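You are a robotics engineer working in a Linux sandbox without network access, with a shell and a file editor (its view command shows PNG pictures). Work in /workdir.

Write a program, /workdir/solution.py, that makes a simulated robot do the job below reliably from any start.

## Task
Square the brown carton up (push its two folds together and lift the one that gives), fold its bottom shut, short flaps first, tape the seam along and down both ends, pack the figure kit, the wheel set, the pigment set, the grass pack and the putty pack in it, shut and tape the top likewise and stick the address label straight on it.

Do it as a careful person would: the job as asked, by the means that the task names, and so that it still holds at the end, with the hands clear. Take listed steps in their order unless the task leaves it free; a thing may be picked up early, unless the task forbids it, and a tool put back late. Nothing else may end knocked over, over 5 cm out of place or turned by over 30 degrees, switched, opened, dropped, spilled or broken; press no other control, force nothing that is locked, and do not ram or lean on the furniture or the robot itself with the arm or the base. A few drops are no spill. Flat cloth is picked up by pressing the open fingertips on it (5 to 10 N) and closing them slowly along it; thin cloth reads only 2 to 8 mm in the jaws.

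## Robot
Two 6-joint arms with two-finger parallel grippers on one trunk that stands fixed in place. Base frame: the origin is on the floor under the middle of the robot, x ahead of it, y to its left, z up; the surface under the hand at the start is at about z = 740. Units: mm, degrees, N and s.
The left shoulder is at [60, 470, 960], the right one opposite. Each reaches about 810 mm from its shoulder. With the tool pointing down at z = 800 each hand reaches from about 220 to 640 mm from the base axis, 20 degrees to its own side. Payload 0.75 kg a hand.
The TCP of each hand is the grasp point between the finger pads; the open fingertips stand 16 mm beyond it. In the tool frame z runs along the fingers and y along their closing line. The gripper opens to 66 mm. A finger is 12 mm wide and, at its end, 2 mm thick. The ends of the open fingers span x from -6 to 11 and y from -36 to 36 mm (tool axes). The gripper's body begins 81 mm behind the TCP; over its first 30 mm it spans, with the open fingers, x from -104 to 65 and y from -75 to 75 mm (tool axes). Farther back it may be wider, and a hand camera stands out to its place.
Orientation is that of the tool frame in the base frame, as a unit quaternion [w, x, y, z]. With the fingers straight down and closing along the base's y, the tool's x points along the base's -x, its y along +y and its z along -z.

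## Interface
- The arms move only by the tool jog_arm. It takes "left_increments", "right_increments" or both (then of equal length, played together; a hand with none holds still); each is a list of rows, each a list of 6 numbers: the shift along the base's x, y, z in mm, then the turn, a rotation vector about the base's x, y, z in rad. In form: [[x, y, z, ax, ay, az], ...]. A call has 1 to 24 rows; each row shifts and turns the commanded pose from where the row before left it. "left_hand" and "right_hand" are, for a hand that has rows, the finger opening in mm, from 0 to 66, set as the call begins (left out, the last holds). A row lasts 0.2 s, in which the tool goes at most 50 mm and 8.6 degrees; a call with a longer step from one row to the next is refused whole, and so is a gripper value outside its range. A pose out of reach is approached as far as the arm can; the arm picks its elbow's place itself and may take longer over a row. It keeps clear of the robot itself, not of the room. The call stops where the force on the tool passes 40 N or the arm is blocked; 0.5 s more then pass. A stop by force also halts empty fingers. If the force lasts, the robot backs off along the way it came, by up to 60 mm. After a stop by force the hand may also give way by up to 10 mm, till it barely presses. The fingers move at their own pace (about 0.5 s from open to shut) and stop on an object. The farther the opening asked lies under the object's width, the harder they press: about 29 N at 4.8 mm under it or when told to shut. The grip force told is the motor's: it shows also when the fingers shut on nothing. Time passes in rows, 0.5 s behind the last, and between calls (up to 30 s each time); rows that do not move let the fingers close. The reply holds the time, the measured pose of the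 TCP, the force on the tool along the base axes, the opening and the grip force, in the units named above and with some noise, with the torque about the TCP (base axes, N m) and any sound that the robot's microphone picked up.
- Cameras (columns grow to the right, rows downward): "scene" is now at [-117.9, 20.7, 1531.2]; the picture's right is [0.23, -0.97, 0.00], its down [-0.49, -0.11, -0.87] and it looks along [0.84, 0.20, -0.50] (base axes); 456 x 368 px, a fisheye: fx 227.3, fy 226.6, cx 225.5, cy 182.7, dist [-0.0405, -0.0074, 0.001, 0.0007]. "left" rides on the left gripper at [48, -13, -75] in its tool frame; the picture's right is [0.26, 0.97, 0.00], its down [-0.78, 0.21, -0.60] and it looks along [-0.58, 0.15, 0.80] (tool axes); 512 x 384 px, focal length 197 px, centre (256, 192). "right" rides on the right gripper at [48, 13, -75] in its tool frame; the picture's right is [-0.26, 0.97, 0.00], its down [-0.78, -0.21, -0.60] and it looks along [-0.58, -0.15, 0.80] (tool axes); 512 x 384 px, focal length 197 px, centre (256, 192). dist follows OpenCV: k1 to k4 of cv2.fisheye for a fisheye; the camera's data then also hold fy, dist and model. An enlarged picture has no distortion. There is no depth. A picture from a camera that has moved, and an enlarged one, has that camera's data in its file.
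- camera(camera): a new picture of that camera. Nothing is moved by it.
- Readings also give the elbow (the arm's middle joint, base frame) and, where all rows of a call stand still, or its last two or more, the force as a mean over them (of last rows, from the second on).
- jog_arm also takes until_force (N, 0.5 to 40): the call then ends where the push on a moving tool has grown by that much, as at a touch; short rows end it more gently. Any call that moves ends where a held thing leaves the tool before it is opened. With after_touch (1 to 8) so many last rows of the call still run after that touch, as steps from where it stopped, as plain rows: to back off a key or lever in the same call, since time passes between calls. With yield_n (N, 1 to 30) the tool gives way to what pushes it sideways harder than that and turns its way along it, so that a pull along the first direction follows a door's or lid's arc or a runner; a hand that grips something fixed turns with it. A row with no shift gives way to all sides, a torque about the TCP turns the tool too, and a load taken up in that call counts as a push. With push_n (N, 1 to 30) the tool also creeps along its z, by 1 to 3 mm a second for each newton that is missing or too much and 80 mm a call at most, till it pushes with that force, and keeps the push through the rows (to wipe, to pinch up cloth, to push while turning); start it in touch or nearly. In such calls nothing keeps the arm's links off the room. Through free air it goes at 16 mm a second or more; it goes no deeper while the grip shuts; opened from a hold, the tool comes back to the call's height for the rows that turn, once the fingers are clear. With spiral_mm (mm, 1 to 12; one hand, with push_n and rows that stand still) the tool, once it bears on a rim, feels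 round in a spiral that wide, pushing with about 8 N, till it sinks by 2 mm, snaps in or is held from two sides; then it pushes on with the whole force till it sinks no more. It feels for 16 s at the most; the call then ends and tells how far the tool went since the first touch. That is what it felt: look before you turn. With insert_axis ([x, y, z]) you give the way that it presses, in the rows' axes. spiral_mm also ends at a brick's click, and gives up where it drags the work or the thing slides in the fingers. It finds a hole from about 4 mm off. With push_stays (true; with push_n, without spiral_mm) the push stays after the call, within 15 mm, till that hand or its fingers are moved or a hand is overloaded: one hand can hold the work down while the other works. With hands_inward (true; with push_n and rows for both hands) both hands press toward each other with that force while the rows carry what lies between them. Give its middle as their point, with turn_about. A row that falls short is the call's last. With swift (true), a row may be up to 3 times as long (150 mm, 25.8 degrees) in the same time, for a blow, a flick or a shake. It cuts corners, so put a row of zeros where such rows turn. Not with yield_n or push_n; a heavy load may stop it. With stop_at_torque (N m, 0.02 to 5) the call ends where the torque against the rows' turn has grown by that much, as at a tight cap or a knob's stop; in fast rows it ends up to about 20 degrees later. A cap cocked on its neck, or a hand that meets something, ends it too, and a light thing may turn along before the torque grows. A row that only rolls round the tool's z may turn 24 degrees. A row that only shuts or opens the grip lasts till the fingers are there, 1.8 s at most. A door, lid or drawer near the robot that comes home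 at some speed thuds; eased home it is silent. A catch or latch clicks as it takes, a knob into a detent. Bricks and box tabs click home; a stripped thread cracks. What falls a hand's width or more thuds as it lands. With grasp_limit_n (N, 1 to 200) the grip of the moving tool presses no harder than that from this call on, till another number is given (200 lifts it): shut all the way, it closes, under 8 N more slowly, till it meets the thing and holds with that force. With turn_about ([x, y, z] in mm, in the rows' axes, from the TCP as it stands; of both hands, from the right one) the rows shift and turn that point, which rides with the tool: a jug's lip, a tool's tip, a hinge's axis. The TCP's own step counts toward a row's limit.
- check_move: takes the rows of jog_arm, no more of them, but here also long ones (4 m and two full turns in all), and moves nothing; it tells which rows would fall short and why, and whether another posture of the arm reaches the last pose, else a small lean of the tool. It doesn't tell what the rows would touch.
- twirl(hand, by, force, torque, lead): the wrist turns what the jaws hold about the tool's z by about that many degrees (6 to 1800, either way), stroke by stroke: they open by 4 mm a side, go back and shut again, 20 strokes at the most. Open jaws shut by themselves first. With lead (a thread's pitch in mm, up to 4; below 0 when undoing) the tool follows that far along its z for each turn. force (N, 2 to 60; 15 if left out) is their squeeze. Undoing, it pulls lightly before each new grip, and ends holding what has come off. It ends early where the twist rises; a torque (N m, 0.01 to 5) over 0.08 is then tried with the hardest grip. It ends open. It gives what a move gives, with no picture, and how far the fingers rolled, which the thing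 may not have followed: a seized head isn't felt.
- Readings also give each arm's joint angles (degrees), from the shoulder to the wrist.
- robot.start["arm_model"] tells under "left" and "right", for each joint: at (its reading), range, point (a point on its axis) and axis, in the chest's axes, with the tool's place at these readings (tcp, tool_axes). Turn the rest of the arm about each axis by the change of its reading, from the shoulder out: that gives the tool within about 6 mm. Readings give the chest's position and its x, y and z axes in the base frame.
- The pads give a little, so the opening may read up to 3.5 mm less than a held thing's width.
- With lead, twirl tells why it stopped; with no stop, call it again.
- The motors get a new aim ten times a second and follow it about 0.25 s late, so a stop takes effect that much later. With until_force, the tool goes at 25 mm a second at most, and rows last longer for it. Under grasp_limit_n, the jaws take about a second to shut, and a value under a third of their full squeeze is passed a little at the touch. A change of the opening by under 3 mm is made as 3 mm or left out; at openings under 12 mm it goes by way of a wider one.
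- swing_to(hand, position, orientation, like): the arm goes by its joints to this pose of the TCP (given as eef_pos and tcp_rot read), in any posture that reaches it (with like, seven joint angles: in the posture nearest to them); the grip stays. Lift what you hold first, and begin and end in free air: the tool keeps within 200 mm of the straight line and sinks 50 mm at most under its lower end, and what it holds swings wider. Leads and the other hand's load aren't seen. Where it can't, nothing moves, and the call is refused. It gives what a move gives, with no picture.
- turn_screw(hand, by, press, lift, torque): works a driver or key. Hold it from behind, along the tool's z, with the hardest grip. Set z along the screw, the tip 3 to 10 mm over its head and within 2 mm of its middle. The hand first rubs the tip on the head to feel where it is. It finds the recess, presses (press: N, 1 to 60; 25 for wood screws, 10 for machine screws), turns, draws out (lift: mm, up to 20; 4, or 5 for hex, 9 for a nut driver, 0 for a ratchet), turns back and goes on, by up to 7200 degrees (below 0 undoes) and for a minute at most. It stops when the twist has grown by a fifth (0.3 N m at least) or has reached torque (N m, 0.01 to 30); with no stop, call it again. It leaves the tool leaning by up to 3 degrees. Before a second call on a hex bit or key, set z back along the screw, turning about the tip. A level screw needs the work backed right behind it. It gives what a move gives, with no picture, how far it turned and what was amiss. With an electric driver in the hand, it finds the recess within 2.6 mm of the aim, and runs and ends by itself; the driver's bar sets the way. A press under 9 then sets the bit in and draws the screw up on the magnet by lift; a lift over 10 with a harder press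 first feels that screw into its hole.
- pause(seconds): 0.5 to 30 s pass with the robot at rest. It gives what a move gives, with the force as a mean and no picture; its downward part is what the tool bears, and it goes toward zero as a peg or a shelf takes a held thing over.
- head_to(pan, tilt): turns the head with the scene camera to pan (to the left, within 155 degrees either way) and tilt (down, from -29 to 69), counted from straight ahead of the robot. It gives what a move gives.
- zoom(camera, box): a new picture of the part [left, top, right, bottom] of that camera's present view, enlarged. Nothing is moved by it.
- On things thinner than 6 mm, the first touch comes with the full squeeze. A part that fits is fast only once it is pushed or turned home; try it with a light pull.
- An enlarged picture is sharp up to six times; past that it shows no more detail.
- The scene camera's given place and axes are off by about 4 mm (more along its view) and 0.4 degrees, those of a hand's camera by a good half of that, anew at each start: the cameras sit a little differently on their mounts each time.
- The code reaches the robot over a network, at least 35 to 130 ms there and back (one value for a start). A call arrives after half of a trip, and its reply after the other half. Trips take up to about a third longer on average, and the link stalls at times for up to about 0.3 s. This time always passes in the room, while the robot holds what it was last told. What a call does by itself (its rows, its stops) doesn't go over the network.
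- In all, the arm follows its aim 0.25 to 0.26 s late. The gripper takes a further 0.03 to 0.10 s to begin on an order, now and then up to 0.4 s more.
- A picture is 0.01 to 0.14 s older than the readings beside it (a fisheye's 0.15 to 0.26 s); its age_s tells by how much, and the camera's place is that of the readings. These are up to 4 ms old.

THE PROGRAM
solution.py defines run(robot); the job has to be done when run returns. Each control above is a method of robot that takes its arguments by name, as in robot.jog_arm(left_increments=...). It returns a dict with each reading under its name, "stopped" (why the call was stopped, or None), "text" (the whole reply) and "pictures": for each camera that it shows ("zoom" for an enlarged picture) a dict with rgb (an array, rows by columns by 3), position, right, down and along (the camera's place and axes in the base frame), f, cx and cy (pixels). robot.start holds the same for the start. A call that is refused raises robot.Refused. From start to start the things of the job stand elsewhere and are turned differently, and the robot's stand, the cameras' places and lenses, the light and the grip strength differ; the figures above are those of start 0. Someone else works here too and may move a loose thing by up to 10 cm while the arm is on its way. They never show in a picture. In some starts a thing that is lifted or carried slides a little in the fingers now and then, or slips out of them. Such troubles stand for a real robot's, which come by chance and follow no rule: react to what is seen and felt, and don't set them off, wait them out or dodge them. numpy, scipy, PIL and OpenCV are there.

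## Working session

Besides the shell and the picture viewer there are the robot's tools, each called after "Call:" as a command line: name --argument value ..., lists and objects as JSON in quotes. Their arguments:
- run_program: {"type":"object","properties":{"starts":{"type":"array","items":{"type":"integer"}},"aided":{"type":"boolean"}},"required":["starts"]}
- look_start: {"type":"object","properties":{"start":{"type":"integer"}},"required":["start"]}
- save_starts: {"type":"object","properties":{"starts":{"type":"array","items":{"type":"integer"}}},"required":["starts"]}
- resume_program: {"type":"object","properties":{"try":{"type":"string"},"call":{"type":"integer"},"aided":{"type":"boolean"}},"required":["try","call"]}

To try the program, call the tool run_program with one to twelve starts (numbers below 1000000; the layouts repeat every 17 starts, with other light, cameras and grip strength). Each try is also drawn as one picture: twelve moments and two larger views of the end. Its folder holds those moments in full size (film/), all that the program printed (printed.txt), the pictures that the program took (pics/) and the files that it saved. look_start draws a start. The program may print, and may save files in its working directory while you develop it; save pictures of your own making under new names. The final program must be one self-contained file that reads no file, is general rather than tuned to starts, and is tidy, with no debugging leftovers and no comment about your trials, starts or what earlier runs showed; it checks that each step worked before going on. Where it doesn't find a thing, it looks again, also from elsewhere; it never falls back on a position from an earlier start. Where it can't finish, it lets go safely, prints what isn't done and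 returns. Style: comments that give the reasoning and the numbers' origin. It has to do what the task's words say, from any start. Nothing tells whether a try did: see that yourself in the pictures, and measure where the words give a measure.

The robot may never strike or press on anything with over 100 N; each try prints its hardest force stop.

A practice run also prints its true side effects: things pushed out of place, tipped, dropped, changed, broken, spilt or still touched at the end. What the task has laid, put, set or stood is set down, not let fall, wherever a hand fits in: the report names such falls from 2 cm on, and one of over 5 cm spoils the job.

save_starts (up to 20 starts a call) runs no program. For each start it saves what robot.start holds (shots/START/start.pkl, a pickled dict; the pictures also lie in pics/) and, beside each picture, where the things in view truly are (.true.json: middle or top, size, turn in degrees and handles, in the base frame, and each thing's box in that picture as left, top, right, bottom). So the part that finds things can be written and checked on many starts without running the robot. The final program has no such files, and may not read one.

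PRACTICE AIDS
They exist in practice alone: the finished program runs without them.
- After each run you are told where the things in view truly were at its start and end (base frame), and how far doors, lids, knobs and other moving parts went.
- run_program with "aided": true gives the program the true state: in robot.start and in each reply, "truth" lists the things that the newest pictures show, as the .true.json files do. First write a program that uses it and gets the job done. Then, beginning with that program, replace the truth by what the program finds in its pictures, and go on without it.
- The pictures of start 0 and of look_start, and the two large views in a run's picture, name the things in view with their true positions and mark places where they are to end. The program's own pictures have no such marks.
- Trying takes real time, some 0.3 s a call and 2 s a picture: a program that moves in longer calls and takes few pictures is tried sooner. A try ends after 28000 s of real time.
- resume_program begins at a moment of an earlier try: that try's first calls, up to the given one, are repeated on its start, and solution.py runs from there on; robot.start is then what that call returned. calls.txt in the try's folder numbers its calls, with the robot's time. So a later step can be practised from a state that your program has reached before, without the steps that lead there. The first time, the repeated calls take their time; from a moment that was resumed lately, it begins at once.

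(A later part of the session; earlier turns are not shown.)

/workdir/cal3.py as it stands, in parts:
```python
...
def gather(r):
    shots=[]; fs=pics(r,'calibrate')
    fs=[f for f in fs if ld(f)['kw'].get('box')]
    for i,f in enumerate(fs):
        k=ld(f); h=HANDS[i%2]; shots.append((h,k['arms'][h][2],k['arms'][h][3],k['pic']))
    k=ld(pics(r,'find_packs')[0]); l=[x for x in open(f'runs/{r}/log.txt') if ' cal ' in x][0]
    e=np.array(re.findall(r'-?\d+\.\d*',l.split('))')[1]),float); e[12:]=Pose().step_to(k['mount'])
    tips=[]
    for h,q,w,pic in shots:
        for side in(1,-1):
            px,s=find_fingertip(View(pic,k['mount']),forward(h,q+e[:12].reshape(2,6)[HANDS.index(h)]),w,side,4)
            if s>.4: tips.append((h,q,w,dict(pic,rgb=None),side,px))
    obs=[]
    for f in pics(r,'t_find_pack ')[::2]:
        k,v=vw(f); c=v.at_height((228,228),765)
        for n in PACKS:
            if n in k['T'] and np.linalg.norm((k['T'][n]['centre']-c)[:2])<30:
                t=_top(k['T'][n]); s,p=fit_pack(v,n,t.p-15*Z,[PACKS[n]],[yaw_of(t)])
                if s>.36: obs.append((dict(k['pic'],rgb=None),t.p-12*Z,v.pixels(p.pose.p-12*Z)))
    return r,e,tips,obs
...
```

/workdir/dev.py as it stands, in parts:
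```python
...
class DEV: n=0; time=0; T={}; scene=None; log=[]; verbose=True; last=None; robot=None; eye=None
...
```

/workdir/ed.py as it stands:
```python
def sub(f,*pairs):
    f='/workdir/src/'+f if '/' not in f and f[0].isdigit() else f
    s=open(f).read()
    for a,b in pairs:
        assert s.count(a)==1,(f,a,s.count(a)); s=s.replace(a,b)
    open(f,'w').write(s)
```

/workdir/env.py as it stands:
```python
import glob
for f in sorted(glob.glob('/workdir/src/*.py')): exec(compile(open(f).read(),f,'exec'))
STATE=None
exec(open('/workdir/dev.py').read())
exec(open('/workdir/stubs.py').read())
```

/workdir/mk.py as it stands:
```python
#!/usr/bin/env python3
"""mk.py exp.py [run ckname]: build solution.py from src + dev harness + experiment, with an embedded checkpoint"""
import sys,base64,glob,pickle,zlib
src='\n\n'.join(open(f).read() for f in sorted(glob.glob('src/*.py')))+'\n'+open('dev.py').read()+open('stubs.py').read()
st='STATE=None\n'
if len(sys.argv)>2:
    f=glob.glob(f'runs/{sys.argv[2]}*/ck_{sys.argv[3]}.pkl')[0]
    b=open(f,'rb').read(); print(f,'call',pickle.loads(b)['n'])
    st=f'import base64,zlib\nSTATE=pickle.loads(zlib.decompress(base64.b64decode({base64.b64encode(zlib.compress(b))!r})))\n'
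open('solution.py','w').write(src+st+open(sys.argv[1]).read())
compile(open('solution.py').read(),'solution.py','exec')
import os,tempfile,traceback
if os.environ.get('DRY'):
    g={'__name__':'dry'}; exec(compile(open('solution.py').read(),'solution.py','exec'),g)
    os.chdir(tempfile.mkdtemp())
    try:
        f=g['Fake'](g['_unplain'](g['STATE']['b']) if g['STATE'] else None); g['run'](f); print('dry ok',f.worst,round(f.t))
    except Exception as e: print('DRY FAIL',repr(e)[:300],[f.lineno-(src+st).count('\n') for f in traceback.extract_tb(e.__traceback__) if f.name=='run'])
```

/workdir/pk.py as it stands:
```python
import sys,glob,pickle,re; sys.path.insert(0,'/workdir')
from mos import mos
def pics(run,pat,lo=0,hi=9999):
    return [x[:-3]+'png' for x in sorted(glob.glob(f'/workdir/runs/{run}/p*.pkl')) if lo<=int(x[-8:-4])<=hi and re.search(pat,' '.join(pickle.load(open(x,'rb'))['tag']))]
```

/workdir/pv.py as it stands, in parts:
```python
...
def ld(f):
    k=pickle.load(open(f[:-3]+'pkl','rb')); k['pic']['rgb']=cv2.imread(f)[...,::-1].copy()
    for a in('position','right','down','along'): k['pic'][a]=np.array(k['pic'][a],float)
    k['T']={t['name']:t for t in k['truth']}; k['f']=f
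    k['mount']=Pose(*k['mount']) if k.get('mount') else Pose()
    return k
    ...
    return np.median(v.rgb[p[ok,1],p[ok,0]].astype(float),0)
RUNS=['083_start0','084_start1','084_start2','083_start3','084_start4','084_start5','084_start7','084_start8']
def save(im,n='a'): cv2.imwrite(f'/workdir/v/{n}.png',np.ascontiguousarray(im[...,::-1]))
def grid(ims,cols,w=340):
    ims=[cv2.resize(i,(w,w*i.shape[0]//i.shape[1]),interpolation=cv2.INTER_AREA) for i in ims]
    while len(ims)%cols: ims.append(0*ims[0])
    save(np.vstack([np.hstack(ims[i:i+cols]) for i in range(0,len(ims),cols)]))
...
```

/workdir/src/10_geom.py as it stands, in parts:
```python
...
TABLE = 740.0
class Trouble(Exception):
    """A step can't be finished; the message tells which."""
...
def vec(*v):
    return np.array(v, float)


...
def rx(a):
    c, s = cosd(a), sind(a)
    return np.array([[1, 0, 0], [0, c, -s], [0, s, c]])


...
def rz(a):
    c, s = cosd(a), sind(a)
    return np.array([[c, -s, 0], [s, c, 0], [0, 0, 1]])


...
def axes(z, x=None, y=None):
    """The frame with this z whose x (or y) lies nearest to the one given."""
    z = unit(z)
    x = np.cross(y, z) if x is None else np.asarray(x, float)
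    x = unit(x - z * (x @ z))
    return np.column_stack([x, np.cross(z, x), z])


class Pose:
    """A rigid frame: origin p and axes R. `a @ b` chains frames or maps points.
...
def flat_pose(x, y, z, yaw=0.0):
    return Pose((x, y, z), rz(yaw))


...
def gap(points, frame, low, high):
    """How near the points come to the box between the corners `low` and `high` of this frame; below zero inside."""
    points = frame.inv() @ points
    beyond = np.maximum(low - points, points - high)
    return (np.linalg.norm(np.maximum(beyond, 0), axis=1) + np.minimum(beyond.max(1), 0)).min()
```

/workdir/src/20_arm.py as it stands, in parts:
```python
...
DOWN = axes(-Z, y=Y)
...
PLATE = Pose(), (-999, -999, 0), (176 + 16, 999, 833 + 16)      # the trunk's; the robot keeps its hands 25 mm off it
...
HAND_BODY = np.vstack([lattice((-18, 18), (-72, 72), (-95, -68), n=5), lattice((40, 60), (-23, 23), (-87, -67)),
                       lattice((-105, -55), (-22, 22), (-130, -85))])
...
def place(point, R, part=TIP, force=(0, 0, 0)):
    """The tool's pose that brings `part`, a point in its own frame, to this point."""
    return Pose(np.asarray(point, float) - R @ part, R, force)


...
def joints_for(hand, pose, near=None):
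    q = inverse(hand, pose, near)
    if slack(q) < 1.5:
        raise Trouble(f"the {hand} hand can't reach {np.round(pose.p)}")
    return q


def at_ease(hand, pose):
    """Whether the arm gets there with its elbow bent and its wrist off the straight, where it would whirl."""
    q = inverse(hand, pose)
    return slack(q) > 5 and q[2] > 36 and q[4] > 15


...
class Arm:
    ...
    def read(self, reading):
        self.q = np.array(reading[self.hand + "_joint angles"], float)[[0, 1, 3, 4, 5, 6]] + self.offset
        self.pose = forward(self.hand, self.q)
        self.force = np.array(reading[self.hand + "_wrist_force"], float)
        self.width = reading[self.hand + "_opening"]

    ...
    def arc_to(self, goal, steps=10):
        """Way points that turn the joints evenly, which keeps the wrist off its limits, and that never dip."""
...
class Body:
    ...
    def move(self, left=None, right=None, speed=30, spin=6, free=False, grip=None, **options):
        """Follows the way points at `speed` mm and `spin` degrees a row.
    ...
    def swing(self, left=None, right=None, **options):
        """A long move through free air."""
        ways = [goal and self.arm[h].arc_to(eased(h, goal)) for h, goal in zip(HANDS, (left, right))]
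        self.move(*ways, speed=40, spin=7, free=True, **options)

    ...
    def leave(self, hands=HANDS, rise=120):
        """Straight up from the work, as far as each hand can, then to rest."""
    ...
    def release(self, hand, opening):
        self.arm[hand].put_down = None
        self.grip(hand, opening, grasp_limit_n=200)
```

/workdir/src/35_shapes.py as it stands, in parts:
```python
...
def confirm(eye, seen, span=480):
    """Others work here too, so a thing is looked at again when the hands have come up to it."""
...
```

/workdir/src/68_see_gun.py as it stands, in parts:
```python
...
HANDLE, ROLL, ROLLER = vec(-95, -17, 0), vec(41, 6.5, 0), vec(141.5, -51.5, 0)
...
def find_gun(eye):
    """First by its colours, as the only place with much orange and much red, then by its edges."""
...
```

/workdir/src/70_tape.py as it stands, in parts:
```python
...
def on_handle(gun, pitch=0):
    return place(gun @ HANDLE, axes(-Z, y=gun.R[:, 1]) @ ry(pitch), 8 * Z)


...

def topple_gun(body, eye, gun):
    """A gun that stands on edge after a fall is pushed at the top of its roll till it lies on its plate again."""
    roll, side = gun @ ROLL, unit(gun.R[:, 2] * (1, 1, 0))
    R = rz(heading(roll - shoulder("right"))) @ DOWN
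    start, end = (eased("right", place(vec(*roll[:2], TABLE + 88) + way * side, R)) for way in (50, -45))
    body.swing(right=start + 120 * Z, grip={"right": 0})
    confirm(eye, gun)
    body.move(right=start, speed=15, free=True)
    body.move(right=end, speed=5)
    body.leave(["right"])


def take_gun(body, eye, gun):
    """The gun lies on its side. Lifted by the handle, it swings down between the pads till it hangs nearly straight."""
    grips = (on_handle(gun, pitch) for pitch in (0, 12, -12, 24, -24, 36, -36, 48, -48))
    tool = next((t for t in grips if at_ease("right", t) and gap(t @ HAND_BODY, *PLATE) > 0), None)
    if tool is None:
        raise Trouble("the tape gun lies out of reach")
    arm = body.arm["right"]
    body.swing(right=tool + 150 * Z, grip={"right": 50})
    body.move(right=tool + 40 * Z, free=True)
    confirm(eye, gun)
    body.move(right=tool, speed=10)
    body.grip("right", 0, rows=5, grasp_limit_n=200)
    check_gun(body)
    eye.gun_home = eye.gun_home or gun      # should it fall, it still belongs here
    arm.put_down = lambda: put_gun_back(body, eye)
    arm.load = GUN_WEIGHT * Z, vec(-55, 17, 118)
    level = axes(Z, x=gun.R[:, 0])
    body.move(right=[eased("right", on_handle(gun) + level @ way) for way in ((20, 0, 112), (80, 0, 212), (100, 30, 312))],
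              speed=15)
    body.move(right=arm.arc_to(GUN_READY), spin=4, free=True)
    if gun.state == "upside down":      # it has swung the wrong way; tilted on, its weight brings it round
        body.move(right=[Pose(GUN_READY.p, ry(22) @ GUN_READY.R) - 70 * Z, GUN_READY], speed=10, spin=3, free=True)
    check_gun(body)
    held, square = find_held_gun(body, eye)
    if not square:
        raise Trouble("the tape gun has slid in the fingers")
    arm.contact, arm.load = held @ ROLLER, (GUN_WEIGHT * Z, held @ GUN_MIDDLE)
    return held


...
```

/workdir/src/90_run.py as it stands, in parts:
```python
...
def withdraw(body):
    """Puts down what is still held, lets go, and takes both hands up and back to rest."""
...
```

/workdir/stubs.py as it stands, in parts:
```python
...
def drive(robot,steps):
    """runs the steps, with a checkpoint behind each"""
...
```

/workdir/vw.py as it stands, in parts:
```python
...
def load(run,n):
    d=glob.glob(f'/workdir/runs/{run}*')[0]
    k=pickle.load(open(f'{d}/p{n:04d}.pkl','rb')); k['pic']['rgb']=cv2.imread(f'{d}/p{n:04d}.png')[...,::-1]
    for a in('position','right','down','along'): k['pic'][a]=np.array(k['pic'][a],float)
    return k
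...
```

Call:
run_program --starts '[6,7,8,9]' --aided true

```text
start 6: the program ran to its end; ended at 1857 s after 828 calls; force stops 0; side effects: none; picture: runs/093_start6/film.png
truly, at the start (base frame, mm): figure kit middle [265.0, 110.0, 753.0], turned -90.0 degrees; brown carton inside top [287.0, -96.0, 818.0], turned -66.0 degrees; wheel set middle [634.0, 166.0, 755.0], turned 7.0 degrees; pigment set middle [586.0, -171.0, 757.0], turned 34.0 degrees; grass pack middle [352.0, 132.0, 752.0], turned -102.0 degrees; putty pack middle [541.0, 185.0, 754.0], turned 39.0 degrees; address label middle [559.0, -47.0, 815.0], turned -91.0 degrees; brown carton left wall middle [309.0, -48.0, 748.0], turned to 2.0 degrees (shut 90.0, open 0.0); brown carton front bottom flap middle [247.0, -114.0, 742.0], turned to 0.0 degrees (shut 90.0, open 0.0); brown carton left bottom flap middle [236.0, -81.0, 748.0], turned to 0.0 degrees (shut 90.0, open 0.0); brown carton back wall middle [385.0, -216.0, 751.0], turned to 178.0 degrees (shut 90.0, open 0.0); brown carton front top flap middle [399.0, -45.0, 742.0], turned to 0.0 degrees (shut 90.0, open 0.0); brown carton left top flap middle [381.0, -15.0, 748.0], turned to 0.0 degrees (shut 90.0, open 0.0); brown carton back bottom flap middle [309.0, -251.0, 751.0], turned to 0.0 degrees (shut 90.0, open 0.0); brown carton back top flap middle [461.0, -182.0, 751.0], turned to 0.0 degrees (shut 90.0, open 0.0); label feeder middle [585.0, -48.0, 777.0], turned -91.0 degrees
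truly, at the end (base frame, mm): brown carton middle [420.0, 205.0, 787.0], turned -91.0 degrees; figure kit middle [321.0, 286.0, 760.0], turned 178.0 degrees; brown carton inside top [343.0, 207.0, 748.0], turned -91.0 degrees; wheel set middle [319.0, 120.0, 762.0], turned 178.0 degrees; grass pack middle [320.0, 179.0, 758.0], turned 177.0 degrees; putty pack middle [322.0, 196.0, 782.0], turned 179.0 degrees; address label middle [313.0, 207.0, 835.0], turned -1.0 degrees; brown carton left top flap middle [344.0, 280.0, 829.0], turned to 90.0 degrees (shut 90.0, open 0.0); brown carton back top flap middle [304.0, 207.0, 833.0], turned to 90.3 degrees (shut 90.0, open 0.0); brown carton left wall middle [345.0, 318.0, 787.0], turned to 89.7 degrees (shut 90.0, open 0.0); brown carton front top flap middle [382.0, 206.0, 833.0], turned to 90.2 degrees (shut 90.0, open 0.0); brown carton back wall middle [266.0, 208.0, 787.0], turned to 90.3 degrees (shut 90.0, open 0.0); brown carton right top flap middle [342.0, 133.0, 829.0], turned to 90.0 degrees (shut 90.0, open 0.0); brown carton left bottom flap middle [344.0, 280.0, 745.0], turned to 89.7 degrees (shut 90.0, open 0.0); red tape gun middle [428.0, -485.0, 769.0], turned -2.0 degrees; brown carton back bottom flap middle [304.0, 207.0, 742.0], turned to 90.0 degrees (shut 90.0, open 0.0)
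truly, parts that move: brown carton left wall turns from 90 (shut) to 0 (open) degrees: 2 at the start, 2 to 133 on the way, 89.7 at the end; brown carton front bottom flap turns from 90 (shut) to 0 (open) degrees: 0 at the start, -0.1 to 90.3 on the way, 90 at the end; brown carton left bottom flap turns from 90 (shut) to 0 (open) degrees: 0 at the start, 0 to 137.3 on the way, 89.7 at the end; brown carton back wall turns from 90 (shut) to 0 (open) degrees: 178 at the start, 47 to 178 on the way, 90.3 at the end; brown carton front top flap turns from 90 (shut) to 0 (open) degrees: 0 at the start, -76.4 to 90.3 on the way, 90.2 at the end; brown carton left top flap turns from 90 (shut) to 0 (open) degrees: 0 at the start, 0 to 136.6 on the way, 90 at the end; brown carton back bottom flap turns from 90 (shut) to 0 (open) degrees: 0 at the start, 0 to 90.3 on the way, 90 at the end; brown carton back top flap turns from 90 (shut) to 0 (open) degrees: 0 at the start, -76.7 to 90.3 on the way, 90.3 at the end

start 7: the program ran to its end; ended at 1903 s after 870 calls; force stops 0; side effects: none; picture: runs/093_start7/film.png
truly, at the start (base frame, mm): brown carton middle [379.0, -136.0, 742.0], turned -80.0 degrees; figure kit middle [262.0, 137.0, 753.0], turned -68.0 degrees; brown carton inside top [340.0, -143.0, 818.0], turned -80.0 degrees; wheel set middle [359.0, 90.0, 755.0], turned 102.0 degrees; pigment set middle [469.0, 47.0, 757.0], turned 175.0 degrees; grass pack middle [362.0, 203.0, 752.0], turned -21.0 degrees; putty pack middle [450.0, 240.0, 754.0], turned -107.0 degrees; address label middle [578.0, -18.0, 815.0], turned -94.0 degrees; brown carton left bottom flap middle [294.0, -115.0, 748.0], turned to 0.0 degrees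 (shut 90.0, open 0.0); brown carton left wall middle [373.0, -101.0, 748.0], turned to 2.0 degrees (shut 90.0, open 0.0); brown carton front bottom flap middle [296.0, -150.0, 742.0], turned to 0.0 degrees (shut 90.0, open 0.0); brown carton left top flap middle [452.0, -88.0, 748.0], turned to 0.0 degrees (shut 90.0, open 0.0); label feeder middle [604.0, -20.0, 777.0], turned -94.0 degrees; brown carton back bottom flap middle [321.0, -298.0, 751.0], turned to 0.0 degrees (shut 90.0, open 0.0); brown carton front top flap middle [461.0, -122.0, 742.0], turned to 0.0 degrees (shut 90.0, open 0.0); brown carton back wall middle [404.0, -284.0, 751.0], turned to 178.0 degrees (shut 90.0, open 0.0)
truly, at the end (base frame, mm): brown carton middle [417.0, 203.0, 787.0], turned -91.0 degrees; figure kit middle [325.0, 285.0, 760.0], turned -4.0 degrees; brown carton inside top [340.0, 204.0, 748.0], turned -91.0 degrees; wheel set middle [319.0, 117.0, 762.0], turned -1.0 degrees; pigment set middle [321.0, 231.0, 763.0], turned 0.0 degrees; grass pack middle [322.0, 177.0, 758.0], turned 179.0 degrees; putty pack middle [321.0, 193.0, 782.0], turned 180.0 degrees; address label middle [306.0, 204.0, 835.0], turned -1.0 degrees; brown carton left top flap middle [342.0, 278.0, 829.0], turned to 89.9 degrees (shut 90.0, open 0.0); brown carton back top flap middle [302.0, 205.0, 833.0], turned to 90.2 degrees (shut 90.0, open 0.0); brown carton left wall middle [342.0, 316.0, 787.0], turned to 89.9 degrees (shut 90.0, open 0.0); brown carton front top flap middle [379.0, 204.0, 833.0], turned to 90.2 degrees (shut 90.0, open 0.0); red tape gun middle [369.0, -459.0, 769.0], turned -7.0 degrees; brown carton back wall middle [264.0, 206.0, 787.0], turned to 90.1 degrees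 (shut 90.0, open 0.0); brown carton right top flap middle [339.0, 131.0, 829.0], turned to 89.9 degrees (shut 90.0, open 0.0); brown carton back bottom flap middle [302.0, 205.0, 742.0], turned to 90.0 degrees (shut 90.0, open 0.0)
truly, parts that move: brown carton left bottom flap turns from 90 (shut) to 0 (open) degrees: 0 at the start, 0 to 137.2 on the way, 89.7 at the end; brown carton left wall turns from 90 (shut) to 0 (open) degrees: 2 at the start, 2 to 132.2 on the way, 89.9 at the end; brown carton front bottom flap turns from 90 (shut) to 0 (open) degrees: 0 at the start, 0 to 90.3 on the way, 90 at the end; brown carton left top flap turns from 90 (shut) to 0 (open) degrees: 0 at the start, 0 to 136.6 on the way, 89.9 at the end; brown carton back bottom flap turns from 90 (shut) to 0 (open) degrees: 0 at the start, 0 to 90.3 on the way, 90 at the end; brown carton front top flap turns from 90 (shut) to 0 (open) degrees: 0 at the start, -73.2 to 90.3 on the way, 90.2 at the end; brown carton back wall turns from 90 (shut) to 0 (open) degrees: 178 at the start, 47.8 to 178 on the way, 90.1 at the end; brown carton back top flap turns from 90 (shut) to 0 (open) degrees: 0 at the start, -72.6 to 90.3 on the way, 90.2 at the end

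start 8: the program ran to its end; ended at 820 s after 368 calls; force stops 7, the hardest at 49 N; side effects: none; picture: runs/093_start8/film.png
truly, at the start (base frame, mm): brown carton middle [359.0, -152.0, 742.0], turned -78.0 degrees; figure kit middle [263.0, 89.0, 753.0], turned -102.0 degrees; brown carton inside top [320.0, -160.0, 818.0], turned -78.0 degrees; wheel set middle [348.0, 100.0, 755.0], turned -104.0 degrees; pigment set middle [450.0, 100.0, 757.0], turned 179.0 degrees; grass pack middle [556.0, 164.0, 752.0], turned 123.0 degrees; putty pack middle [514.0, 17.0, 754.0], turned 167.0 degrees; address label middle [627.0, -41.0, 815.0], turned -91.0 degrees; brown carton left bottom flap middle [273.0, -134.0, 748.0], turned to 0.0 degrees (shut 90.0, open 0.0); brown carton left wall middle [352.0, -117.0, 748.0], turned to 2.0 degrees (shut 90.0, open 0.0); brown carton front bottom flap middle [277.0, -169.0, 742.0], turned to 0.0 degrees (shut 90.0, open 0.0); brown carton back bottom flap middle [308.0, -316.0, 751.0], turned to 0.0 degrees (shut 90.0, open 0.0); brown carton left top flap middle [430.0, -100.0, 748.0], turned to 0.0 degrees (shut 90.0, open 0.0); brown carton back wall middle [390.0, -298.0, 751.0], turned to 178.0 degrees (shut 90.0, open 0.0); brown carton front top flap middle [441.0, -134.0, 742.0], turned to 0.0 degrees (shut 90.0, open 0.0); brown carton back top flap middle [472.0, -281.0, 751.0], turned to 0.0 degrees (shut 90.0, open 0.0)
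truly, at the end (base frame, mm): brown carton middle [255.0, 20.0, 861.0], turned -88.0 degrees; figure kit middle [432.0, 439.0, 753.0], turned -29.0 degrees; brown carton inside top [332.0, 23.0, 901.0], turned -88.0 degrees; wheel set middle [434.0, 560.0, 755.0], turned 0.0 degrees; pigment set middle [553.0, 488.0, 757.0], turned 180.0 degrees; grass pack middle [553.0, 610.0, 752.0], turned -180.0 degrees; putty pack middle [553.0, 369.0, 754.0], turned -180.0 degrees; address label middle [627.0, -41.0, 815.0], turned -91.0 degrees; brown carton left bottom flap middle [329.0, 96.0, 905.0], turned to 87.3 degrees (shut 90.0, open 0.0); brown carton left wall middle [328.0, 134.0, 861.0], turned to 89.8 degrees (shut 90.0, open 0.0); brown carton front bottom flap middle [285.0, 21.0, 930.0], turned to 53.2 degrees (shut 90.0, open 0.0); brown carton right wall middle [335.0, -89.0, 861.0], turned to 89.8 degrees (shut 90.0, open 0.0); brown carton right bottom flap middle [334.0, -51.0, 905.0], turned to 87.3 degrees (shut 90.0, open 0.0); brown carton back bottom flap middle [378.0, 24.0, 930.0], turned to 53.1 degrees (shut 90.0, open 0.0); red tape gun middle [310.0, -627.0, 788.0], turned -7.0 degrees; brown carton left top flap middle [328.0, 134.0, 782.0], turned to 0.0 degrees (shut 90.0, open 0.0)
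truly, parts that move: brown carton left bottom flap turns from 90 (shut) to 0 (open) degrees: 0 at the start, 0 to 137.5 on the way, 87.3 at the end; brown carton left wall turns from 90 (shut) to 0 (open) degrees: 2 at the start, 2 to 132.2 on the way, 89.8 at the end; brown carton front bottom flap turns from 90 (shut) to 0 (open) degrees: 0 at the start, 0 to 90.3 on the way, 53.2 at the end; brown carton back bottom flap turns from 90 (shut) to 0 (open) degrees: 0 at the start, 0 to 90.3 on the way, 53.1 at the end; brown carton left top flap turns from 90 (shut) to 0 (open) degrees: 0 at the start, 0 to 0 on the way, 0 at the end; brown carton back wall turns from 90 (shut) to 0 (open) degrees: 178 at the start, 47.8 to 178 on the way, 90.2 at the end; brown carton front top flap turns from 90 (shut) to 0 (open) degrees: 0 at the start, 0 to 0 on the way, 0 at the end; brown carton back top flap turns from 90 (shut) to 0 (open) degrees: 0 at the start, -1 to 0.3 on the way, -0.1 at the end

start 9: the program ran to its end; ended at 1785 s after 802 calls; force stops 0; side effects: none; picture: runs/093_start9/film.png
truly, at the start (base frame, mm): brown carton middle [433.0, -88.0, 742.0], turned -70.0 degrees; figure kit middle [257.0, 59.0, 753.0], turned -86.0 degrees; brown carton inside top [395.0, -101.0, 818.0], turned -70.0 degrees; wheel set middle [385.0, 109.0, 755.0], turned 55.0 degrees; pigment set middle [473.0, 222.0, 757.0], turned -99.0 degrees; grass pack middle [288.0, 173.0, 752.0], turned 87.0 degrees; putty pack middle [596.0, 138.0, 754.0], turned 70.0 degrees; address label middle [589.0, -21.0, 815.0], turned -70.0 degrees; brown carton left wall middle [420.0, -55.0, 748.0], turned to 2.0 degrees (shut 90.0, open 0.0); brown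 carton left top flap middle [495.0, -27.0, 748.0], turned to 0.0 degrees (shut 90.0, open 0.0); brown carton left bottom flap middle [345.0, -82.0, 748.0], turned to 0.0 degrees (shut 90.0, open 0.0); brown carton front bottom flap middle [354.0, -116.0, 742.0], turned to 0.0 degrees (shut 90.0, open 0.0); brown carton front top flap middle [511.0, -59.0, 742.0], turned to 0.0 degrees (shut 90.0, open 0.0); label feeder middle [614.0, -12.0, 777.0], turned -70.0 degrees; brown carton back bottom flap middle [405.0, -257.0, 751.0], turned to 0.0 degrees (shut 90.0, open 0.0); brown carton back wall middle [484.0, -228.0, 751.0], turned to 178.0 degrees (shut 90.0, open 0.0)
truly, at the end (base frame, mm): brown carton middle [423.0, 203.0, 787.0], turned -91.0 degrees; brown carton inside top [346.0, 204.0, 748.0], turned -91.0 degrees; wheel set middle [327.0, 118.0, 762.0], turned -3.0 degrees; pigment set middle [325.0, 229.0, 763.0], turned -178.0 degrees; grass pack middle [325.0, 175.0, 758.0], turned -2.0 degrees; putty pack middle [326.0, 190.0, 782.0], turned 0.0 degrees; address label middle [311.0, 202.0, 835.0], turned -2.0 degrees; brown carton left top flap middle [348.0, 278.0, 829.0], turned to 89.9 degrees (shut 90.0, open 0.0); brown carton back top flap middle [307.0, 205.0, 833.0], turned to 90.2 degrees (shut 90.0, open 0.0); brown carton left wall middle [349.0, 316.0, 787.0], turned to 89.6 degrees (shut 90.0, open 0.0); brown carton front top flap middle [385.0, 204.0, 833.0], turned to 90.2 degrees (shut 90.0, open 0.0); brown carton back wall middle [269.0, 205.0, 787.0], turned to 90.4 degrees (shut 90.0, open 0.0); red tape gun middle [369.0, -476.0, 769.0], turned -4.0 degrees; brown carton right top flap middle [344.0, 130.0, 829.0], turned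 to 89.9 degrees (shut 90.0, open 0.0); brown carton left bottom flap middle [348.0, 278.0, 745.0], turned to 89.7 degrees (shut 90.0, open 0.0); brown carton back bottom flap middle [307.0, 205.0, 742.0], turned to 90.0 degrees (shut 90.0, open 0.0)
truly, parts that move: brown carton left wall turns from 90 (shut) to 0 (open) degrees: 2 at the start, 2 to 131.2 on the way, 89.6 at the end; brown carton left top flap turns from 90 (shut) to 0 (open) degrees: 0 at the start, 0 to 136.5 on the way, 89.9 at the end; brown carton left bottom flap turns from 90 (shut) to 0 (open) degrees: 0 at the start, 0 to 137.2 on the way, 89.7 at the end; brown carton front bottom flap turns from 90 (shut) to 0 (open) degrees: 0 at the start, 0 to 90.3 on the way, 90 at the end; brown carton front top flap turns from 90 (shut) to 0 (open) degrees: 0 at the start, -74 to 90.3 on the way, 90.2 at the end; brown carton back bottom flap turns from 90 (shut) to 0 (open) degrees: 0 at the start, 0 to 90.3 on the way, 90 at the end; brown carton back wall turns from 90 (shut) to 0 (open) degrees: 178 at the start, 48.8 to 178 on the way, 90.4 at the end; brown carton back top flap turns from 90 (shut) to 0 (open) degrees: 0 at the start, -72 to 90.3 on the way, 90.2 at the end
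```

```bash
cd /workdir && N=14 W=170 ./G 093 'TROUBLE|GAVE|ALL DONE|label held|on the carton'; for s in 6 7 8 9; do grep ' W ' runs/093_start$s/log.txt | sed -E 's/^[0-9]+ W //; s/  +/ /g; s/\[ /[/g; s/\.( |\])/\1/g; s/ F .*//' | paste - - - - - | tr '\t' '|' | head -4; done
```

```text
== 093_start6
188 TROUBLE square_up a fingertip has lost its fold ['square_up:1162', 'raise_sleeve:1133']
806 label held 0.95 [-1. 3.4 -0.9 13.1 2.8]
828 see label 0.32 on the carton [314. 204. 836.] 89.2 err [1.4 -2.5 0.5] 0.2
828 ALL DONE
== 093_start7
504 TROUBLE pack_next the figure kit has been moved ['pack_next:1398', 'pick_pack:943', 'confirm_pack:872']
848 label held 0.95 [1.1 1.2 0.9 12.9 3.5]
870 see label 0.33 on the carton [306. 203. 836.] 89.3 err [0.1 -0.6 0.5] 0.3
870 ALL DONE
== 093_start8
252 TROUBLE tape_right_half an arm was stopped (stopped in row 17 (right hand): the held thing left the tool; the commanded pose is now the measured one) ['tape_right_hal
290 TROUBLE tape_right_half an arm was stopped (stopped in row 14 (right hand): the force on the tool passed its limit at 40 N (the readings are from after the stop); the
301 TROUBLE tape_right_half an arm was stopped (stopped in row 14 (right hand): the force on the tool passed its limit at 43 N (the readings are from after the stop); the
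316 TROUBLE tape_right_half an arm was stopped (stopped in row 13 (right hand): the force on the tool passed its limit at 40 N (the readings are from after the stop); the
327 TROUBLE tape_right_half an arm was stopped (stopped in row 14 (right hand): the force on the tool passed its limit at 49 N (the readings are from after the stop); the
338 TROUBLE tape_right_half an arm was stopped (stopped in row 14 (right hand): the force on the tool passed its limit at 46 N (the readings are from after the stop); the
353 TROUBLE tape_right_half an arm was stopped (stopped in row 12 (right hand): the force on the tool passed its limit at 41 N (the readings are from after the stop); the
364 TROUBLE tape_right_half an arm was stopped (stopped in row 13 (right hand): the force on the tool passed its limit at 49 N (the readings are from after the stop); the
368 TROUBLE s05_tape_right_half an arm was stopped (stopped in row 13 (right hand): the force on the tool passed its limit at 49 N (the readings are from after the stop);
368 GAVE UP
== 093_start9
780 label held 0.96 [4. -0.8 -0.2 12. 4. ]
802 see label 0.30 on the carton [312. 202. 836.] 88.7 err [0.8 0.1 0.5] 0.7
802 ALL DONE
end [3 -99 15] tw 2.5|touch [0 -123 -13] tw -1.9|loose [-10 -124 -19] tw -6.8|press [-8 -123 -18] tw -7.6|wall [-8 -124 -61] tw -7.7
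end [-1 -96 15] tw 2.3|touch [-0 -120 -12] tw -1.4|loose [-6 -121 -16] tw -5.5|press [-4 -119 -18] tw -7.4|wall [-5 -120 -65] tw -8.5
end [1 -102 15] tw 1.4|touch [4 -126 -15] tw -1.3|loose [2 -123 -15] tw -4.6|press [-4 -121 -20] tw -7.1|wall [-1 -122 -65] tw -7.8
end [4 -99 14] tw 2.0|touch [-2 -122 -12] tw -1.4|loose [-6 -122 -14] tw -5.3|press [-7 -122 -19] tw -7.8|wall [4 -125 -69] tw -9.5
end [1 -100 15] tw 2.7|touch [0 -124 -10] tw -4.9|loose [-1 -122 -12] tw -6.8|press [-3 -121 -14] tw -10.5|wall [-4 -123 -59] tw -11.4
end [-2 -98 15] tw 0.3|touch [0 -123 -10] tw -6.6|loose [2 -123 -12] tw -6.8|press [0 -122 -14] tw -11.8|wall [-0 -123 -61] tw -13.0
end [-3 -101 15] tw 2.2|touch [-0 -125 -12] tw -4.8|loose [-1 -123 -11] tw -6.8|press [-4 -124 -12] tw -9.5|wall [-3 -121 -56] tw -10.0
end [-0 -102 15] tw 2.5|touch [-2 -123 -9] tw -4.5|loose [-4 -122 -13] tw -6.7|press [-3 -121 -13] tw -10.1|wall [-1 -122 -60] tw -11.5
end [3 -99 15] tw 3.5|touch [-0 -125 -11] tw -1.5|loose [-6 -122 -13] tw -6.0|press [-5 -123 -17] tw -7.4|wall [-7 -125 -63] tw -8.1
end [-1 -98 15] tw 3.2|touch [-2 -123 -11] tw -1.9|loose [-9 -123 -17] tw -6.9|press [-5 -123 -16] tw -7.6|wall [-6 -122 -59] tw -8.1
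end [-2 -102 15] tw 2.2|touch [-1 -122 -13] tw -1.6|loose [-9 -122 -18] tw -6.6|press [-5 -121 -19] tw -8.1|wall [-7 -122 -62] tw -8.4
end [0 -101 15] tw 3.3|touch [-1 -122 -9] tw -1.4|loose [-12 -124 -16] tw -7.0|press [-8 -121 -17] tw -7.7|wall [-11 -123 -63] tw -8.3
```

```bash
cd /workdir && sed -n '/CK s04/,/^301/p' runs/093_start8/log.txt | grep -v CK | cut -c1-150; cat > t.py <<'E'
exec(open('pv.py').read())
fs=pics('093_start8','gun',240,302)
for f in fs:
    k=ld(f); t=k['T'].get('red tape gun',{}); print(f[-8:-4],k['tag'][-5:-2],t.get('centre'),t.get('yaw'),t.get('tilt'),t.get('handles'))
grid([cv2.resize(ld(f)['pic']['rgb'],(456,456)) for f in fs[:8]],4,310)
E
python3 t.py
```

```text
242    see carton 0.27 (87, 53) [330.  25. 907.] 2.3 err [-1.8  2.3] 0.3 bB=53.1 fB=53.2 lB=87.3 lw=89.8 rB=87.3
243    tape [  1 -12 -13 -13 -16 -18 -16 -13  -5 -22 -24 -15 -16 -20 -21]
245    see tape gun 0.18 flat [ 409. -520.  769.] -14.0 err [-2.7  6.9  0. ] 2.0 tilt 0
249    confirm tape gun 0.13 0.13 [-0.7  0.   0.2]
252    >> stopped in row 17 (right hand): the held thing left the tool; the commanded pose is now the measured one
252 TROUBLE tape_right_half an arm was stopped (stopped in row 17 (right hand): the held thing left the tool; the commanded pose is now the measured o
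258    see carton 0.27 (87, 53) [330.  25. 907.] 2.3 err [-1.8  2.3] 0.3 bB=53.1 fB=53.2 lB=87.3 lw=89.8 rB=87.3
259    tape [  1 -11 -12 -12 -16 -17 -16 -14  -6 -17 -24 -16 -17 -24 -23]
261    see tape gun 0.14 on its roll [ 330. -508.  785.] 5.9 err [ 0.9  1.  -6.6] 3.9 tilt 90
264    confirm tape gun 0.14 0.14 [ 0.7  0.  -0.2]
270    see carton 0.27 (87, 53) [330.  25. 907.] 2.3 err [-1.8  2.3] 0.3 bB=53.1 fB=53.2 lB=87.3 lw=89.8 rB=87.3
271    tape [  1 -12 -13 -13 -18 -18 -17 -12  -6 -20 -23 -18 -15 -21 -24]
273    see tape gun 0.12 on its roll [ 326. -562.  785.] -19.3 err [ 0.4  4.5 -3.6] 0.7 tilt 90
276    confirm tape gun 0.11 0.11 [-1.8  0.7  0.8]
282    see carton 0.27 (87, 53) [330.  25. 907.] 2.3 err [-1.8  2.3] 0.3 bB=53.1 fB=53.2 lB=87.3 lw=89.8 rB=87.3
283    tape [  1 -11 -12 -14 -17 -18 -18 -12  -6 -21 -23 -19 -14 -20 -21]
285    see tape gun 0.09 on its roll [ 311. -607.  785.] -14.3 err [-0.6  5.  -2.6] 0.7 tilt 90
288    confirm tape gun 0.09 0.09 [0.  0.  0.2]
290    >> stopped in row 14 (right hand): the force on the tool passed its limit at 40 N (the readings are from after the stop); the commanded pose is
290 TROUBLE tape_right_half an arm was stopped (stopped in row 14 (right hand): the force on the tool passed its limit at 40 N (the readings are from 
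296    see carton 0.27 (87, 53) [330.  25. 907.] 2.3 err [-1.8  2.3] 0.3 bB=53.1 fB=53.2 lB=87.3 lw=89.8 rB=87.3
297    tape [  1 -12 -12 -10 -15 -18 -15 -13  -7 -22 -24 -19 -15 -20 -23]
299    see tape gun 0.09 on its roll [ 309. -618.  785.] -10.0 err [-0.8  4.8 -2.6] -1.0 tilt 90
300    see tape gun 0.12 on its roller [ 378. -614.  786.] -46.8 err [68.1  9.  -2.4] -37.8 tilt 90
301    >> stopped in row 14 (right hand): the force on the tool passed its limit at 43 N (the readings are from after the stop); the commanded pose is
0244 ['see_through', 'tape_right_half', 'find_gun'] [412.0, -527.0, 769.0] -16.0 0 [[318.0, -519.0, 769.0]]
0245 ['find_gun', 'find', 'views'] [412.0, -527.0, 769.0] -16.0 0 [[318.0, -519.0, 769.0]]
0249 ['tape_right_half', 'take_gun', 'confirm'] [412.0, -527.0, 769.0] -16.0 0 [[318.0, -519.0, 769.0]]
0260 ['see_through', 'tape_right_half', 'find_gun'] [329.0, -509.0, 792.0] 2.0 90 [[235.0, -512.0, 781.0]]
0261 ['find_gun', 'find', 'views'] [329.0, -509.0, 792.0] 2.0 90 [[235.0, -512.0, 781.0]]
0264 ['tape_right_half', 'topple_gun', 'confirm'] [329.0, -509.0, 792.0] 2.0 90 [[235.0, -512.0, 781.0]]
0272 ['see_through', 'tape_right_half', 'find_gun'] [326.0, -566.0, 789.0] -20.0 90 [[239.0, -533.0, 772.0]]
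0273 ['find_gun', 'find', 'views'] [326.0, -566.0, 789.0] -20.0 90 [[239.0, -533.0, 772.0]]
0276 ['tape_right_half', 'topple_gun', 'confirm'] [326.0, -566.0, 789.0] -20.0 90 [[239.0, -533.0, 772.0]]
0284 ['see_through', 'tape_right_half', 'find_gun'] [312.0, -612.0, 788.0] -15.0 90 [[222.0, -588.0, 769.0]]
0285 ['find_gun', 'find', 'views'] [312.0, -612.0, 788.0] -15.0 90 [[222.0, -588.0, 769.0]]
0288 ['tape_right_half', 'topple_gun', 'confirm'] [312.0, -612.0, 788.0] -15.0 90 [[222.0, -588.0, 769.0]]
0298 ['see_through', 'tape_right_half', 'find_gun'] [310.0, -623.0, 788.0] -9.0 90 [[218.0, -608.0, 767.0]]
0299 ['find_gun', 'find', 'views'] [310.0, -623.0, 788.0] -9.0 90 [[218.0, -608.0, 767.0]]
0300 ['find_gun', 'find', 'views'] [310.0, -623.0, 788.0] -9.0 90 [[218.0, -608.0, 767.0]]
```

View /workdir/v/a.png

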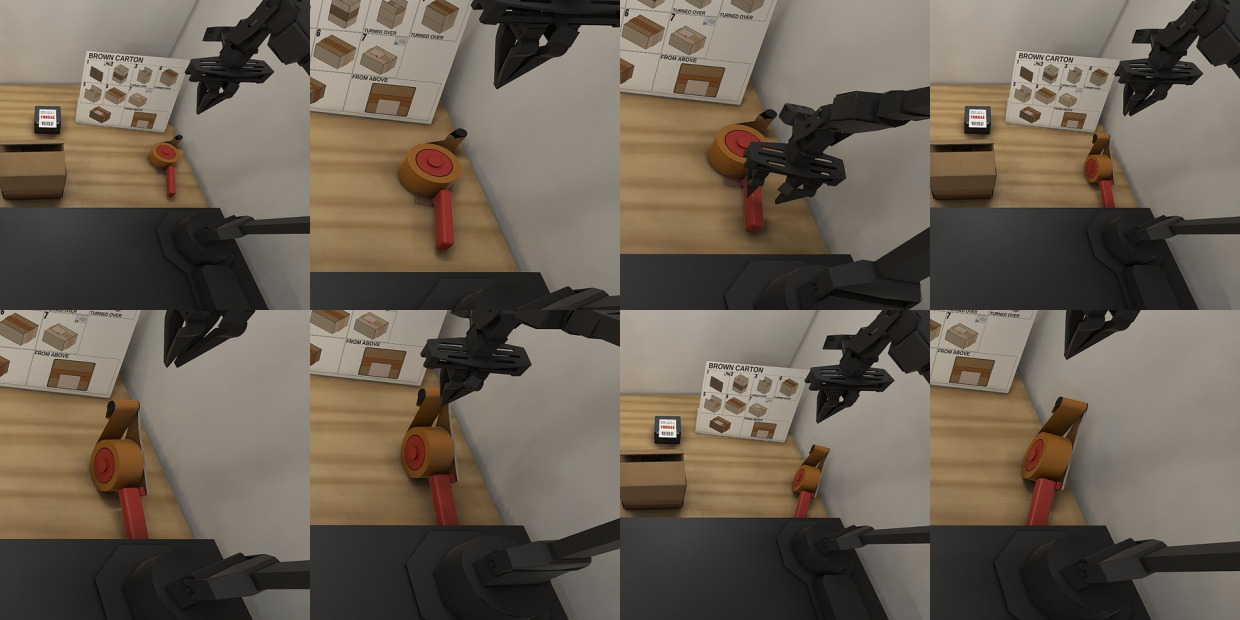

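```bash
cd /workdir && cat > t.py <<'E'
exec(open('pv.py').read())
import glob
for r in ['083_start3','084_start4','087_start1','093_start8']:
    last=None; o=[]
    for f in sorted(glob.glob(f'runs/{r}/p*.pkl')):
        k=pickle.load(open(f,'rb')); t={x['name']:x for x in k['truth']}.get('red tape gun')
        if t and t['centre'][2]<830:
            s=(tuple(int(c) for c in t['centre']),t['yaw'],t['tilt'],tuple(int(c) for c in t['handles'][0]))
            if last is None or np.abs(np.subtract(s[0],last[0])).max()>12: o.append(f'{f[-8:-4]} {s}')
            last=s
    print(r,*o[:4],sep='\n   ')
    print([l[:60] for l in open(f'runs/{r}/log.txt') if 'left the tool' in l and '>>' in l])
# where can a flat gun be taken?
for yaw in(-40,0,40):
  for y in(-560,-470,-350):
    row=''
    for x in range(260,520,20):
        gun=flat_pose(x,y,769,yaw); ok=[p for p in (0,12,-12,24,-24,36,-36,48,-48) for t in [on_handle(gun,p)] if at_ease('right',t) and gap(t@HAND_BODY,*PLATE)>0]
        row+='%4s'%(ok[0] if ok else '.')
    print(yaw,y,row)
E
python3 t.py
```

```text
083_start3
   0002 ((347, -544, 769), -10.0, 0, (252, -545, 769))
['330    >> stopped in row 6 (right hand): the held thing left']
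084_start4
   0009 ((394, -483, 769), -10.0, 0, (299, -484, 769))
   0609 ((324, -442, 789), -6.0, 90, (231, -432, 771))
['603    >> stopped in row 17 (right hand): the held thing lef']
087_start1
   0013 ((411, -526, 769), 1.0, 0, (318, -545, 769))
   0320 ((416, -544, 769), 1.0, 0, (323, -563, 769))
   0338 ((440, -346, 789), -67.0, 90, (403, -260, 772))
[]
093_start8
   0013 ((412, -527, 769), -16.0, 0, (318, -519, 769))
   0258 ((329, -509, 792), 2.0, 90, (235, -512, 781))
   0270 ((326, -566, 789), -20.0, 90, (239, -533, 772))
   0282 ((312, -612, 788), -15.0, 90, (222, -588, 769))
['252    >> stopped in row 17 (right hand): the held thing lef']
-40 -560    .   .  36  24   0   0   0   0   0   0   0   0   0
-40 -470    .   .  36  24   0   0   0   0   0   0   0   0   0
-40 -350    .   .  36  24   0   0   0   0   0   0   0   0   0
0 -560   36  24  12  12  12   0   0   0   0   0   0   0   0
0 -470   36  24  12  12  12   0   0   0   0   0   0   0   0
0 -350   36  24  12  12  12   0   0   0   0   0   0   0   0
40 -560    .  36  24   0   0   0   0   0   0   0   0   0   0
40 -470    .  36  24   0   0   0   0   0   0   0   0   0   0
40 -350    .  36  24   0   0   0   0   0   0   0   0   0   0
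```

```bash
cd /workdir && cat > t2.py <<'E'
from ed import sub
s=open('src/70_tape.py').read()
a=s.index('def topple_gun'); b=s.index('def take_gun')
s=s[:a]+'''def lay_gun_flat(body, eye, gun):
    """A gun that stands on edge after a fall only slides when it is pushed. So it is taken by the top of its roll,
    stood where the hand has room to lean, and tipped onto its plate."""
    side = np.sign(np.cross(gun.R[:, 0], gun.R[:, 2])[2])       # 1 if the plate is on its right
    # Frames on the table under the roll, with y along its axle and away from the plate.
    here = Pose(vec(*(gun @ ROLL)[:2], TABLE), axes(Z, y=gun.R[:, 2]))
    there = Pose((400, -340 + 78 * side, TABLE), axes(Z, y=side * Y))
    tipped = [there @ place(-24 * Y, rx(a), -24 * Y) for a in range(0, 56, 11)]     # it goes over from 28 degrees on
    grips = [place((0, -2, 83), rz(flip) @ DOWN) for flip in (0, 180)]
    grip = min(grips, key=lambda grip: max(abs(joints_for("right", frame @ grip)[5]) for frame in (here, there)))
    body.swing(right=here @ grip + 110 * Z, grip={"right": 66})
    body.move(right=here @ grip + 50 * Z, free=True)
    confirm(eye, gun)
    body.move(right=here @ grip, speed=6)
    if not 44 < body.grip("right", 0, rows=5, grasp_limit_n=200) < 60:
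        raise Trouble("the tape gun's roll isn't in the fingers")
    body.move(right=here @ grip + (10, 0, 25), speed=8)
    body.move(right=body.arm["right"].arc_to(there @ grip + 25 * Z), speed=15, spin=4)
    body.move(right=[frame @ grip for frame in tipped], speed=6, spin=3)
    body.release("right", 66)
    body.move(right=tipped[-1] @ grip @ Pose(-45 * Z), speed=4)
    body.leave(["right"])


'''+s[b:]
s=s.replace('topple_gun','lay_gun_flat')
open('src/70_tape.py','w').write(s)
E
python3 t2.py; cat > e2.py <<'E'
def first_(body,eye):
    withdraw(body); gun=find_gun(eye); lay_gun_flat(body,eye,gun); gun=find_gun(eye)
def run(robot):
    DEV.verbose=True
    drive(robot,[first_])
E
python3 mk.py e2.py 093_start8 trouble252
```

```text
runs/093_start8/ck_trouble252.pkl call 252
```

Call:
resume_program --try "093_start8" --call 252 --aided true

```text
start 8: the program ran to its end; ended at 653 s after 24 calls; force stops 0; side effects: none; picture: runs/094_start8/film.png
truly, at the start (base frame, mm): brown carton middle [359.0, -152.0, 742.0], turned -78.0 degrees; figure kit middle [263.0, 89.0, 753.0], turned -102.0 degrees; brown carton inside top [320.0, -160.0, 818.0], turned -78.0 degrees; wheel set middle [348.0, 100.0, 755.0], turned -104.0 degrees; pigment set middle [450.0, 100.0, 757.0], turned 179.0 degrees; grass pack middle [556.0, 164.0, 752.0], turned 123.0 degrees; putty pack middle [514.0, 17.0, 754.0], turned 167.0 degrees; address label middle [627.0, -41.0, 815.0], turned -91.0 degrees; brown carton left bottom flap middle [273.0, -134.0, 748.0], turned to 0.0 degrees (shut 90.0, open 0.0); brown carton left wall middle [352.0, -117.0, 748.0], turned to 2.0 degrees (shut 90.0, open 0.0); brown carton front bottom flap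 middle [277.0, -169.0, 742.0], turned to 0.0 degrees (shut 90.0, open 0.0); brown carton back bottom flap middle [308.0, -316.0, 751.0], turned to 0.0 degrees (shut 90.0, open 0.0); brown carton left top flap middle [430.0, -100.0, 748.0], turned to 0.0 degrees (shut 90.0, open 0.0); brown carton back wall middle [390.0, -298.0, 751.0], turned to 178.0 degrees (shut 90.0, open 0.0); brown carton front top flap middle [441.0, -134.0, 742.0], turned to 0.0 degrees (shut 90.0, open 0.0); brown carton back top flap middle [472.0, -281.0, 751.0], turned to 0.0 degrees (shut 90.0, open 0.0)
truly, at the end (base frame, mm): brown carton middle [255.0, 20.0, 861.0], turned -88.0 degrees; figure kit middle [432.0, 439.0, 753.0], turned -29.0 degrees; brown carton inside top [332.0, 23.0, 901.0], turned -88.0 degrees; wheel set middle [434.0, 560.0, 755.0], turned 0.0 degrees; pigment set middle [553.0, 488.0, 757.0], turned 180.0 degrees; grass pack middle [553.0, 610.0, 752.0], turned -180.0 degrees; putty pack middle [553.0, 369.0, 754.0], turned -180.0 degrees; address label middle [627.0, -41.0, 815.0], turned -91.0 degrees; brown carton left bottom flap middle [329.0, 96.0, 905.0], turned to 87.3 degrees (shut 90.0, open 0.0); brown carton left wall middle [328.0, 134.0, 861.0], turned to 89.8 degrees (shut 90.0, open 0.0); red tape gun middle [355.0, -340.0, 769.0], turned -14.0 degrees; brown carton right wall middle [335.0, -89.0, 861.0], turned to 89.8 degrees (shut 90.0, open 0.0); brown carton right bottom flap middle [334.0, -51.0, 905.0], turned to 87.3 degrees (shut 90.0, open 0.0); brown carton front bottom flap middle [285.0, 21.0, 930.0], turned to 53.2 degrees (shut 90.0, open 0.0); brown carton back bottom flap middle [378.0, 24.0, 930.0], turned to 53.1 degrees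 (shut 90.0, open 0.0); brown carton left top flap middle [328.0, 134.0, 782.0], turned to 0.0 degrees (shut 90.0, open 0.0)
truly, parts that move: brown carton left bottom flap turns from 90 (shut) to 0 (open) degrees: 0 at the start, 0 to 137.5 on the way, 87.3 at the end; brown carton left wall turns from 90 (shut) to 0 (open) degrees: 2 at the start, 2 to 132.2 on the way, 89.8 at the end; brown carton front bottom flap turns from 90 (shut) to 0 (open) degrees: 0 at the start, 0 to 90.3 on the way, 53.2 at the end; brown carton back bottom flap turns from 90 (shut) to 0 (open) degrees: 0 at the start, 0 to 90.3 on the way, 53.1 at the end; brown carton left top flap turns from 90 (shut) to 0 (open) degrees: 0 at the start, 0 to 0 on the way, 0 at the end; brown carton back wall turns from 90 (shut) to 0 (open) degrees: 178 at the start, 47.8 to 178 on the way, 90.2 at the end; brown carton front top flap turns from 90 (shut) to 0 (open) degrees: 0 at the start, 0 to 2.6 on the way, 1.7 at the end; brown carton back top flap turns from 90 (shut) to 0 (open) degrees: 0 at the start, -1 to 1.3 on the way, -0.1 at the end
```

```bash
cd /workdir; W=150 ./G 094
```

```text
== 094_start8
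253 l grip 12.0 -> 11.9
254 r grip 12.0 -> 11.9
255 l [292 381 1208] e [1.6 1.2 -2.3] [0 0 0] F [-6 2 -9] o 11.9 q [21 -14 76 0 119 21]
255 r [394 -534 1115] e [-1.3 -1.1 -3.8] [0 1 0] F [-8 1 -6] o 11.9 q [-11 -3 83 0 100 4]
256 l [291 381 1149] e [0.6 1.3 -1.5] [0 0 0] F [6 -2 6] o 11.9 q [21 -19 92 0 107 21]
256 r [287 -379 1146] e [-2.5 0.7 -3.9] [0 1 0] F [6 2 4] o 11.9 q [21 -19 93 0 107 21]
259 see tape gun 0.14 on its roll [330. -508. 785.] 5.9 err [0.9 1. -6.6] 3.9 tilt 90
260 r [373 -506 946] e [-0.7 -0.7 -2.2] [0 0 0] F [1 0 4] o 65.5 q [-7 -4 117 0 68 -12]
261 r [374 -506 887] e [-0.1 -0.8 -1.2] [0 0 0] F [1 0 4] o 65.5 q [-7 2 123 0 56 -12]
263 confirm tape gun 0.13 0.13 [-0.7 0.7 -0.2]
264 r [373 -506 838] e [-0.8 -0.7 -0.6] [0 0 0] F [1 -1 4] o 65.5 q [-7 8 126 0 46 -12]
265 r grip 0 -> 54.2
266 r [382 -506 859] e [-1.8 -0.3 -3.9] [0 1 0] F [1 -1 -13] o 54.2 q [-6 7 123 0 51 -12]
267 r [402 -264 861] e [-1.6 0.1 -2.6] [0 1 0] F [-8 -5 -4] o 54.2 q [31 18 105 0 57 31]
269 r [403 -355 813] e [0.1 -0.8 -1.5] [0 0 1] F [-7 1 2] o 54.2 q [-8 30 121 65 63 -58]
270 r grip 66 -> 66.1
271 r [402 -391 837] e [-0.8 -0.2 -2.8] [0 0 0] F [0 2 -6] o 66.1 q [-14 27 120 59 69 -55]
272 r [404 -393 958] e [1. -1.8 -2.6] [0 0 0] F [1 1 -6] o 66.1 q [-14 10 115 54 80 -37]
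273 r [289 -379 1151] e [-0.8 0.8 1.4] [1 0 0] F [1 -1 -4] o 66.1 q [21 -19 92 0 107 21]
276 see tape gun 0.18 flat [351. -334. 769.] -12.1 err [-4.1 6.4 0. ] 1.9 tilt 0
276 CK first_ t=653
276 ALL DONE
```

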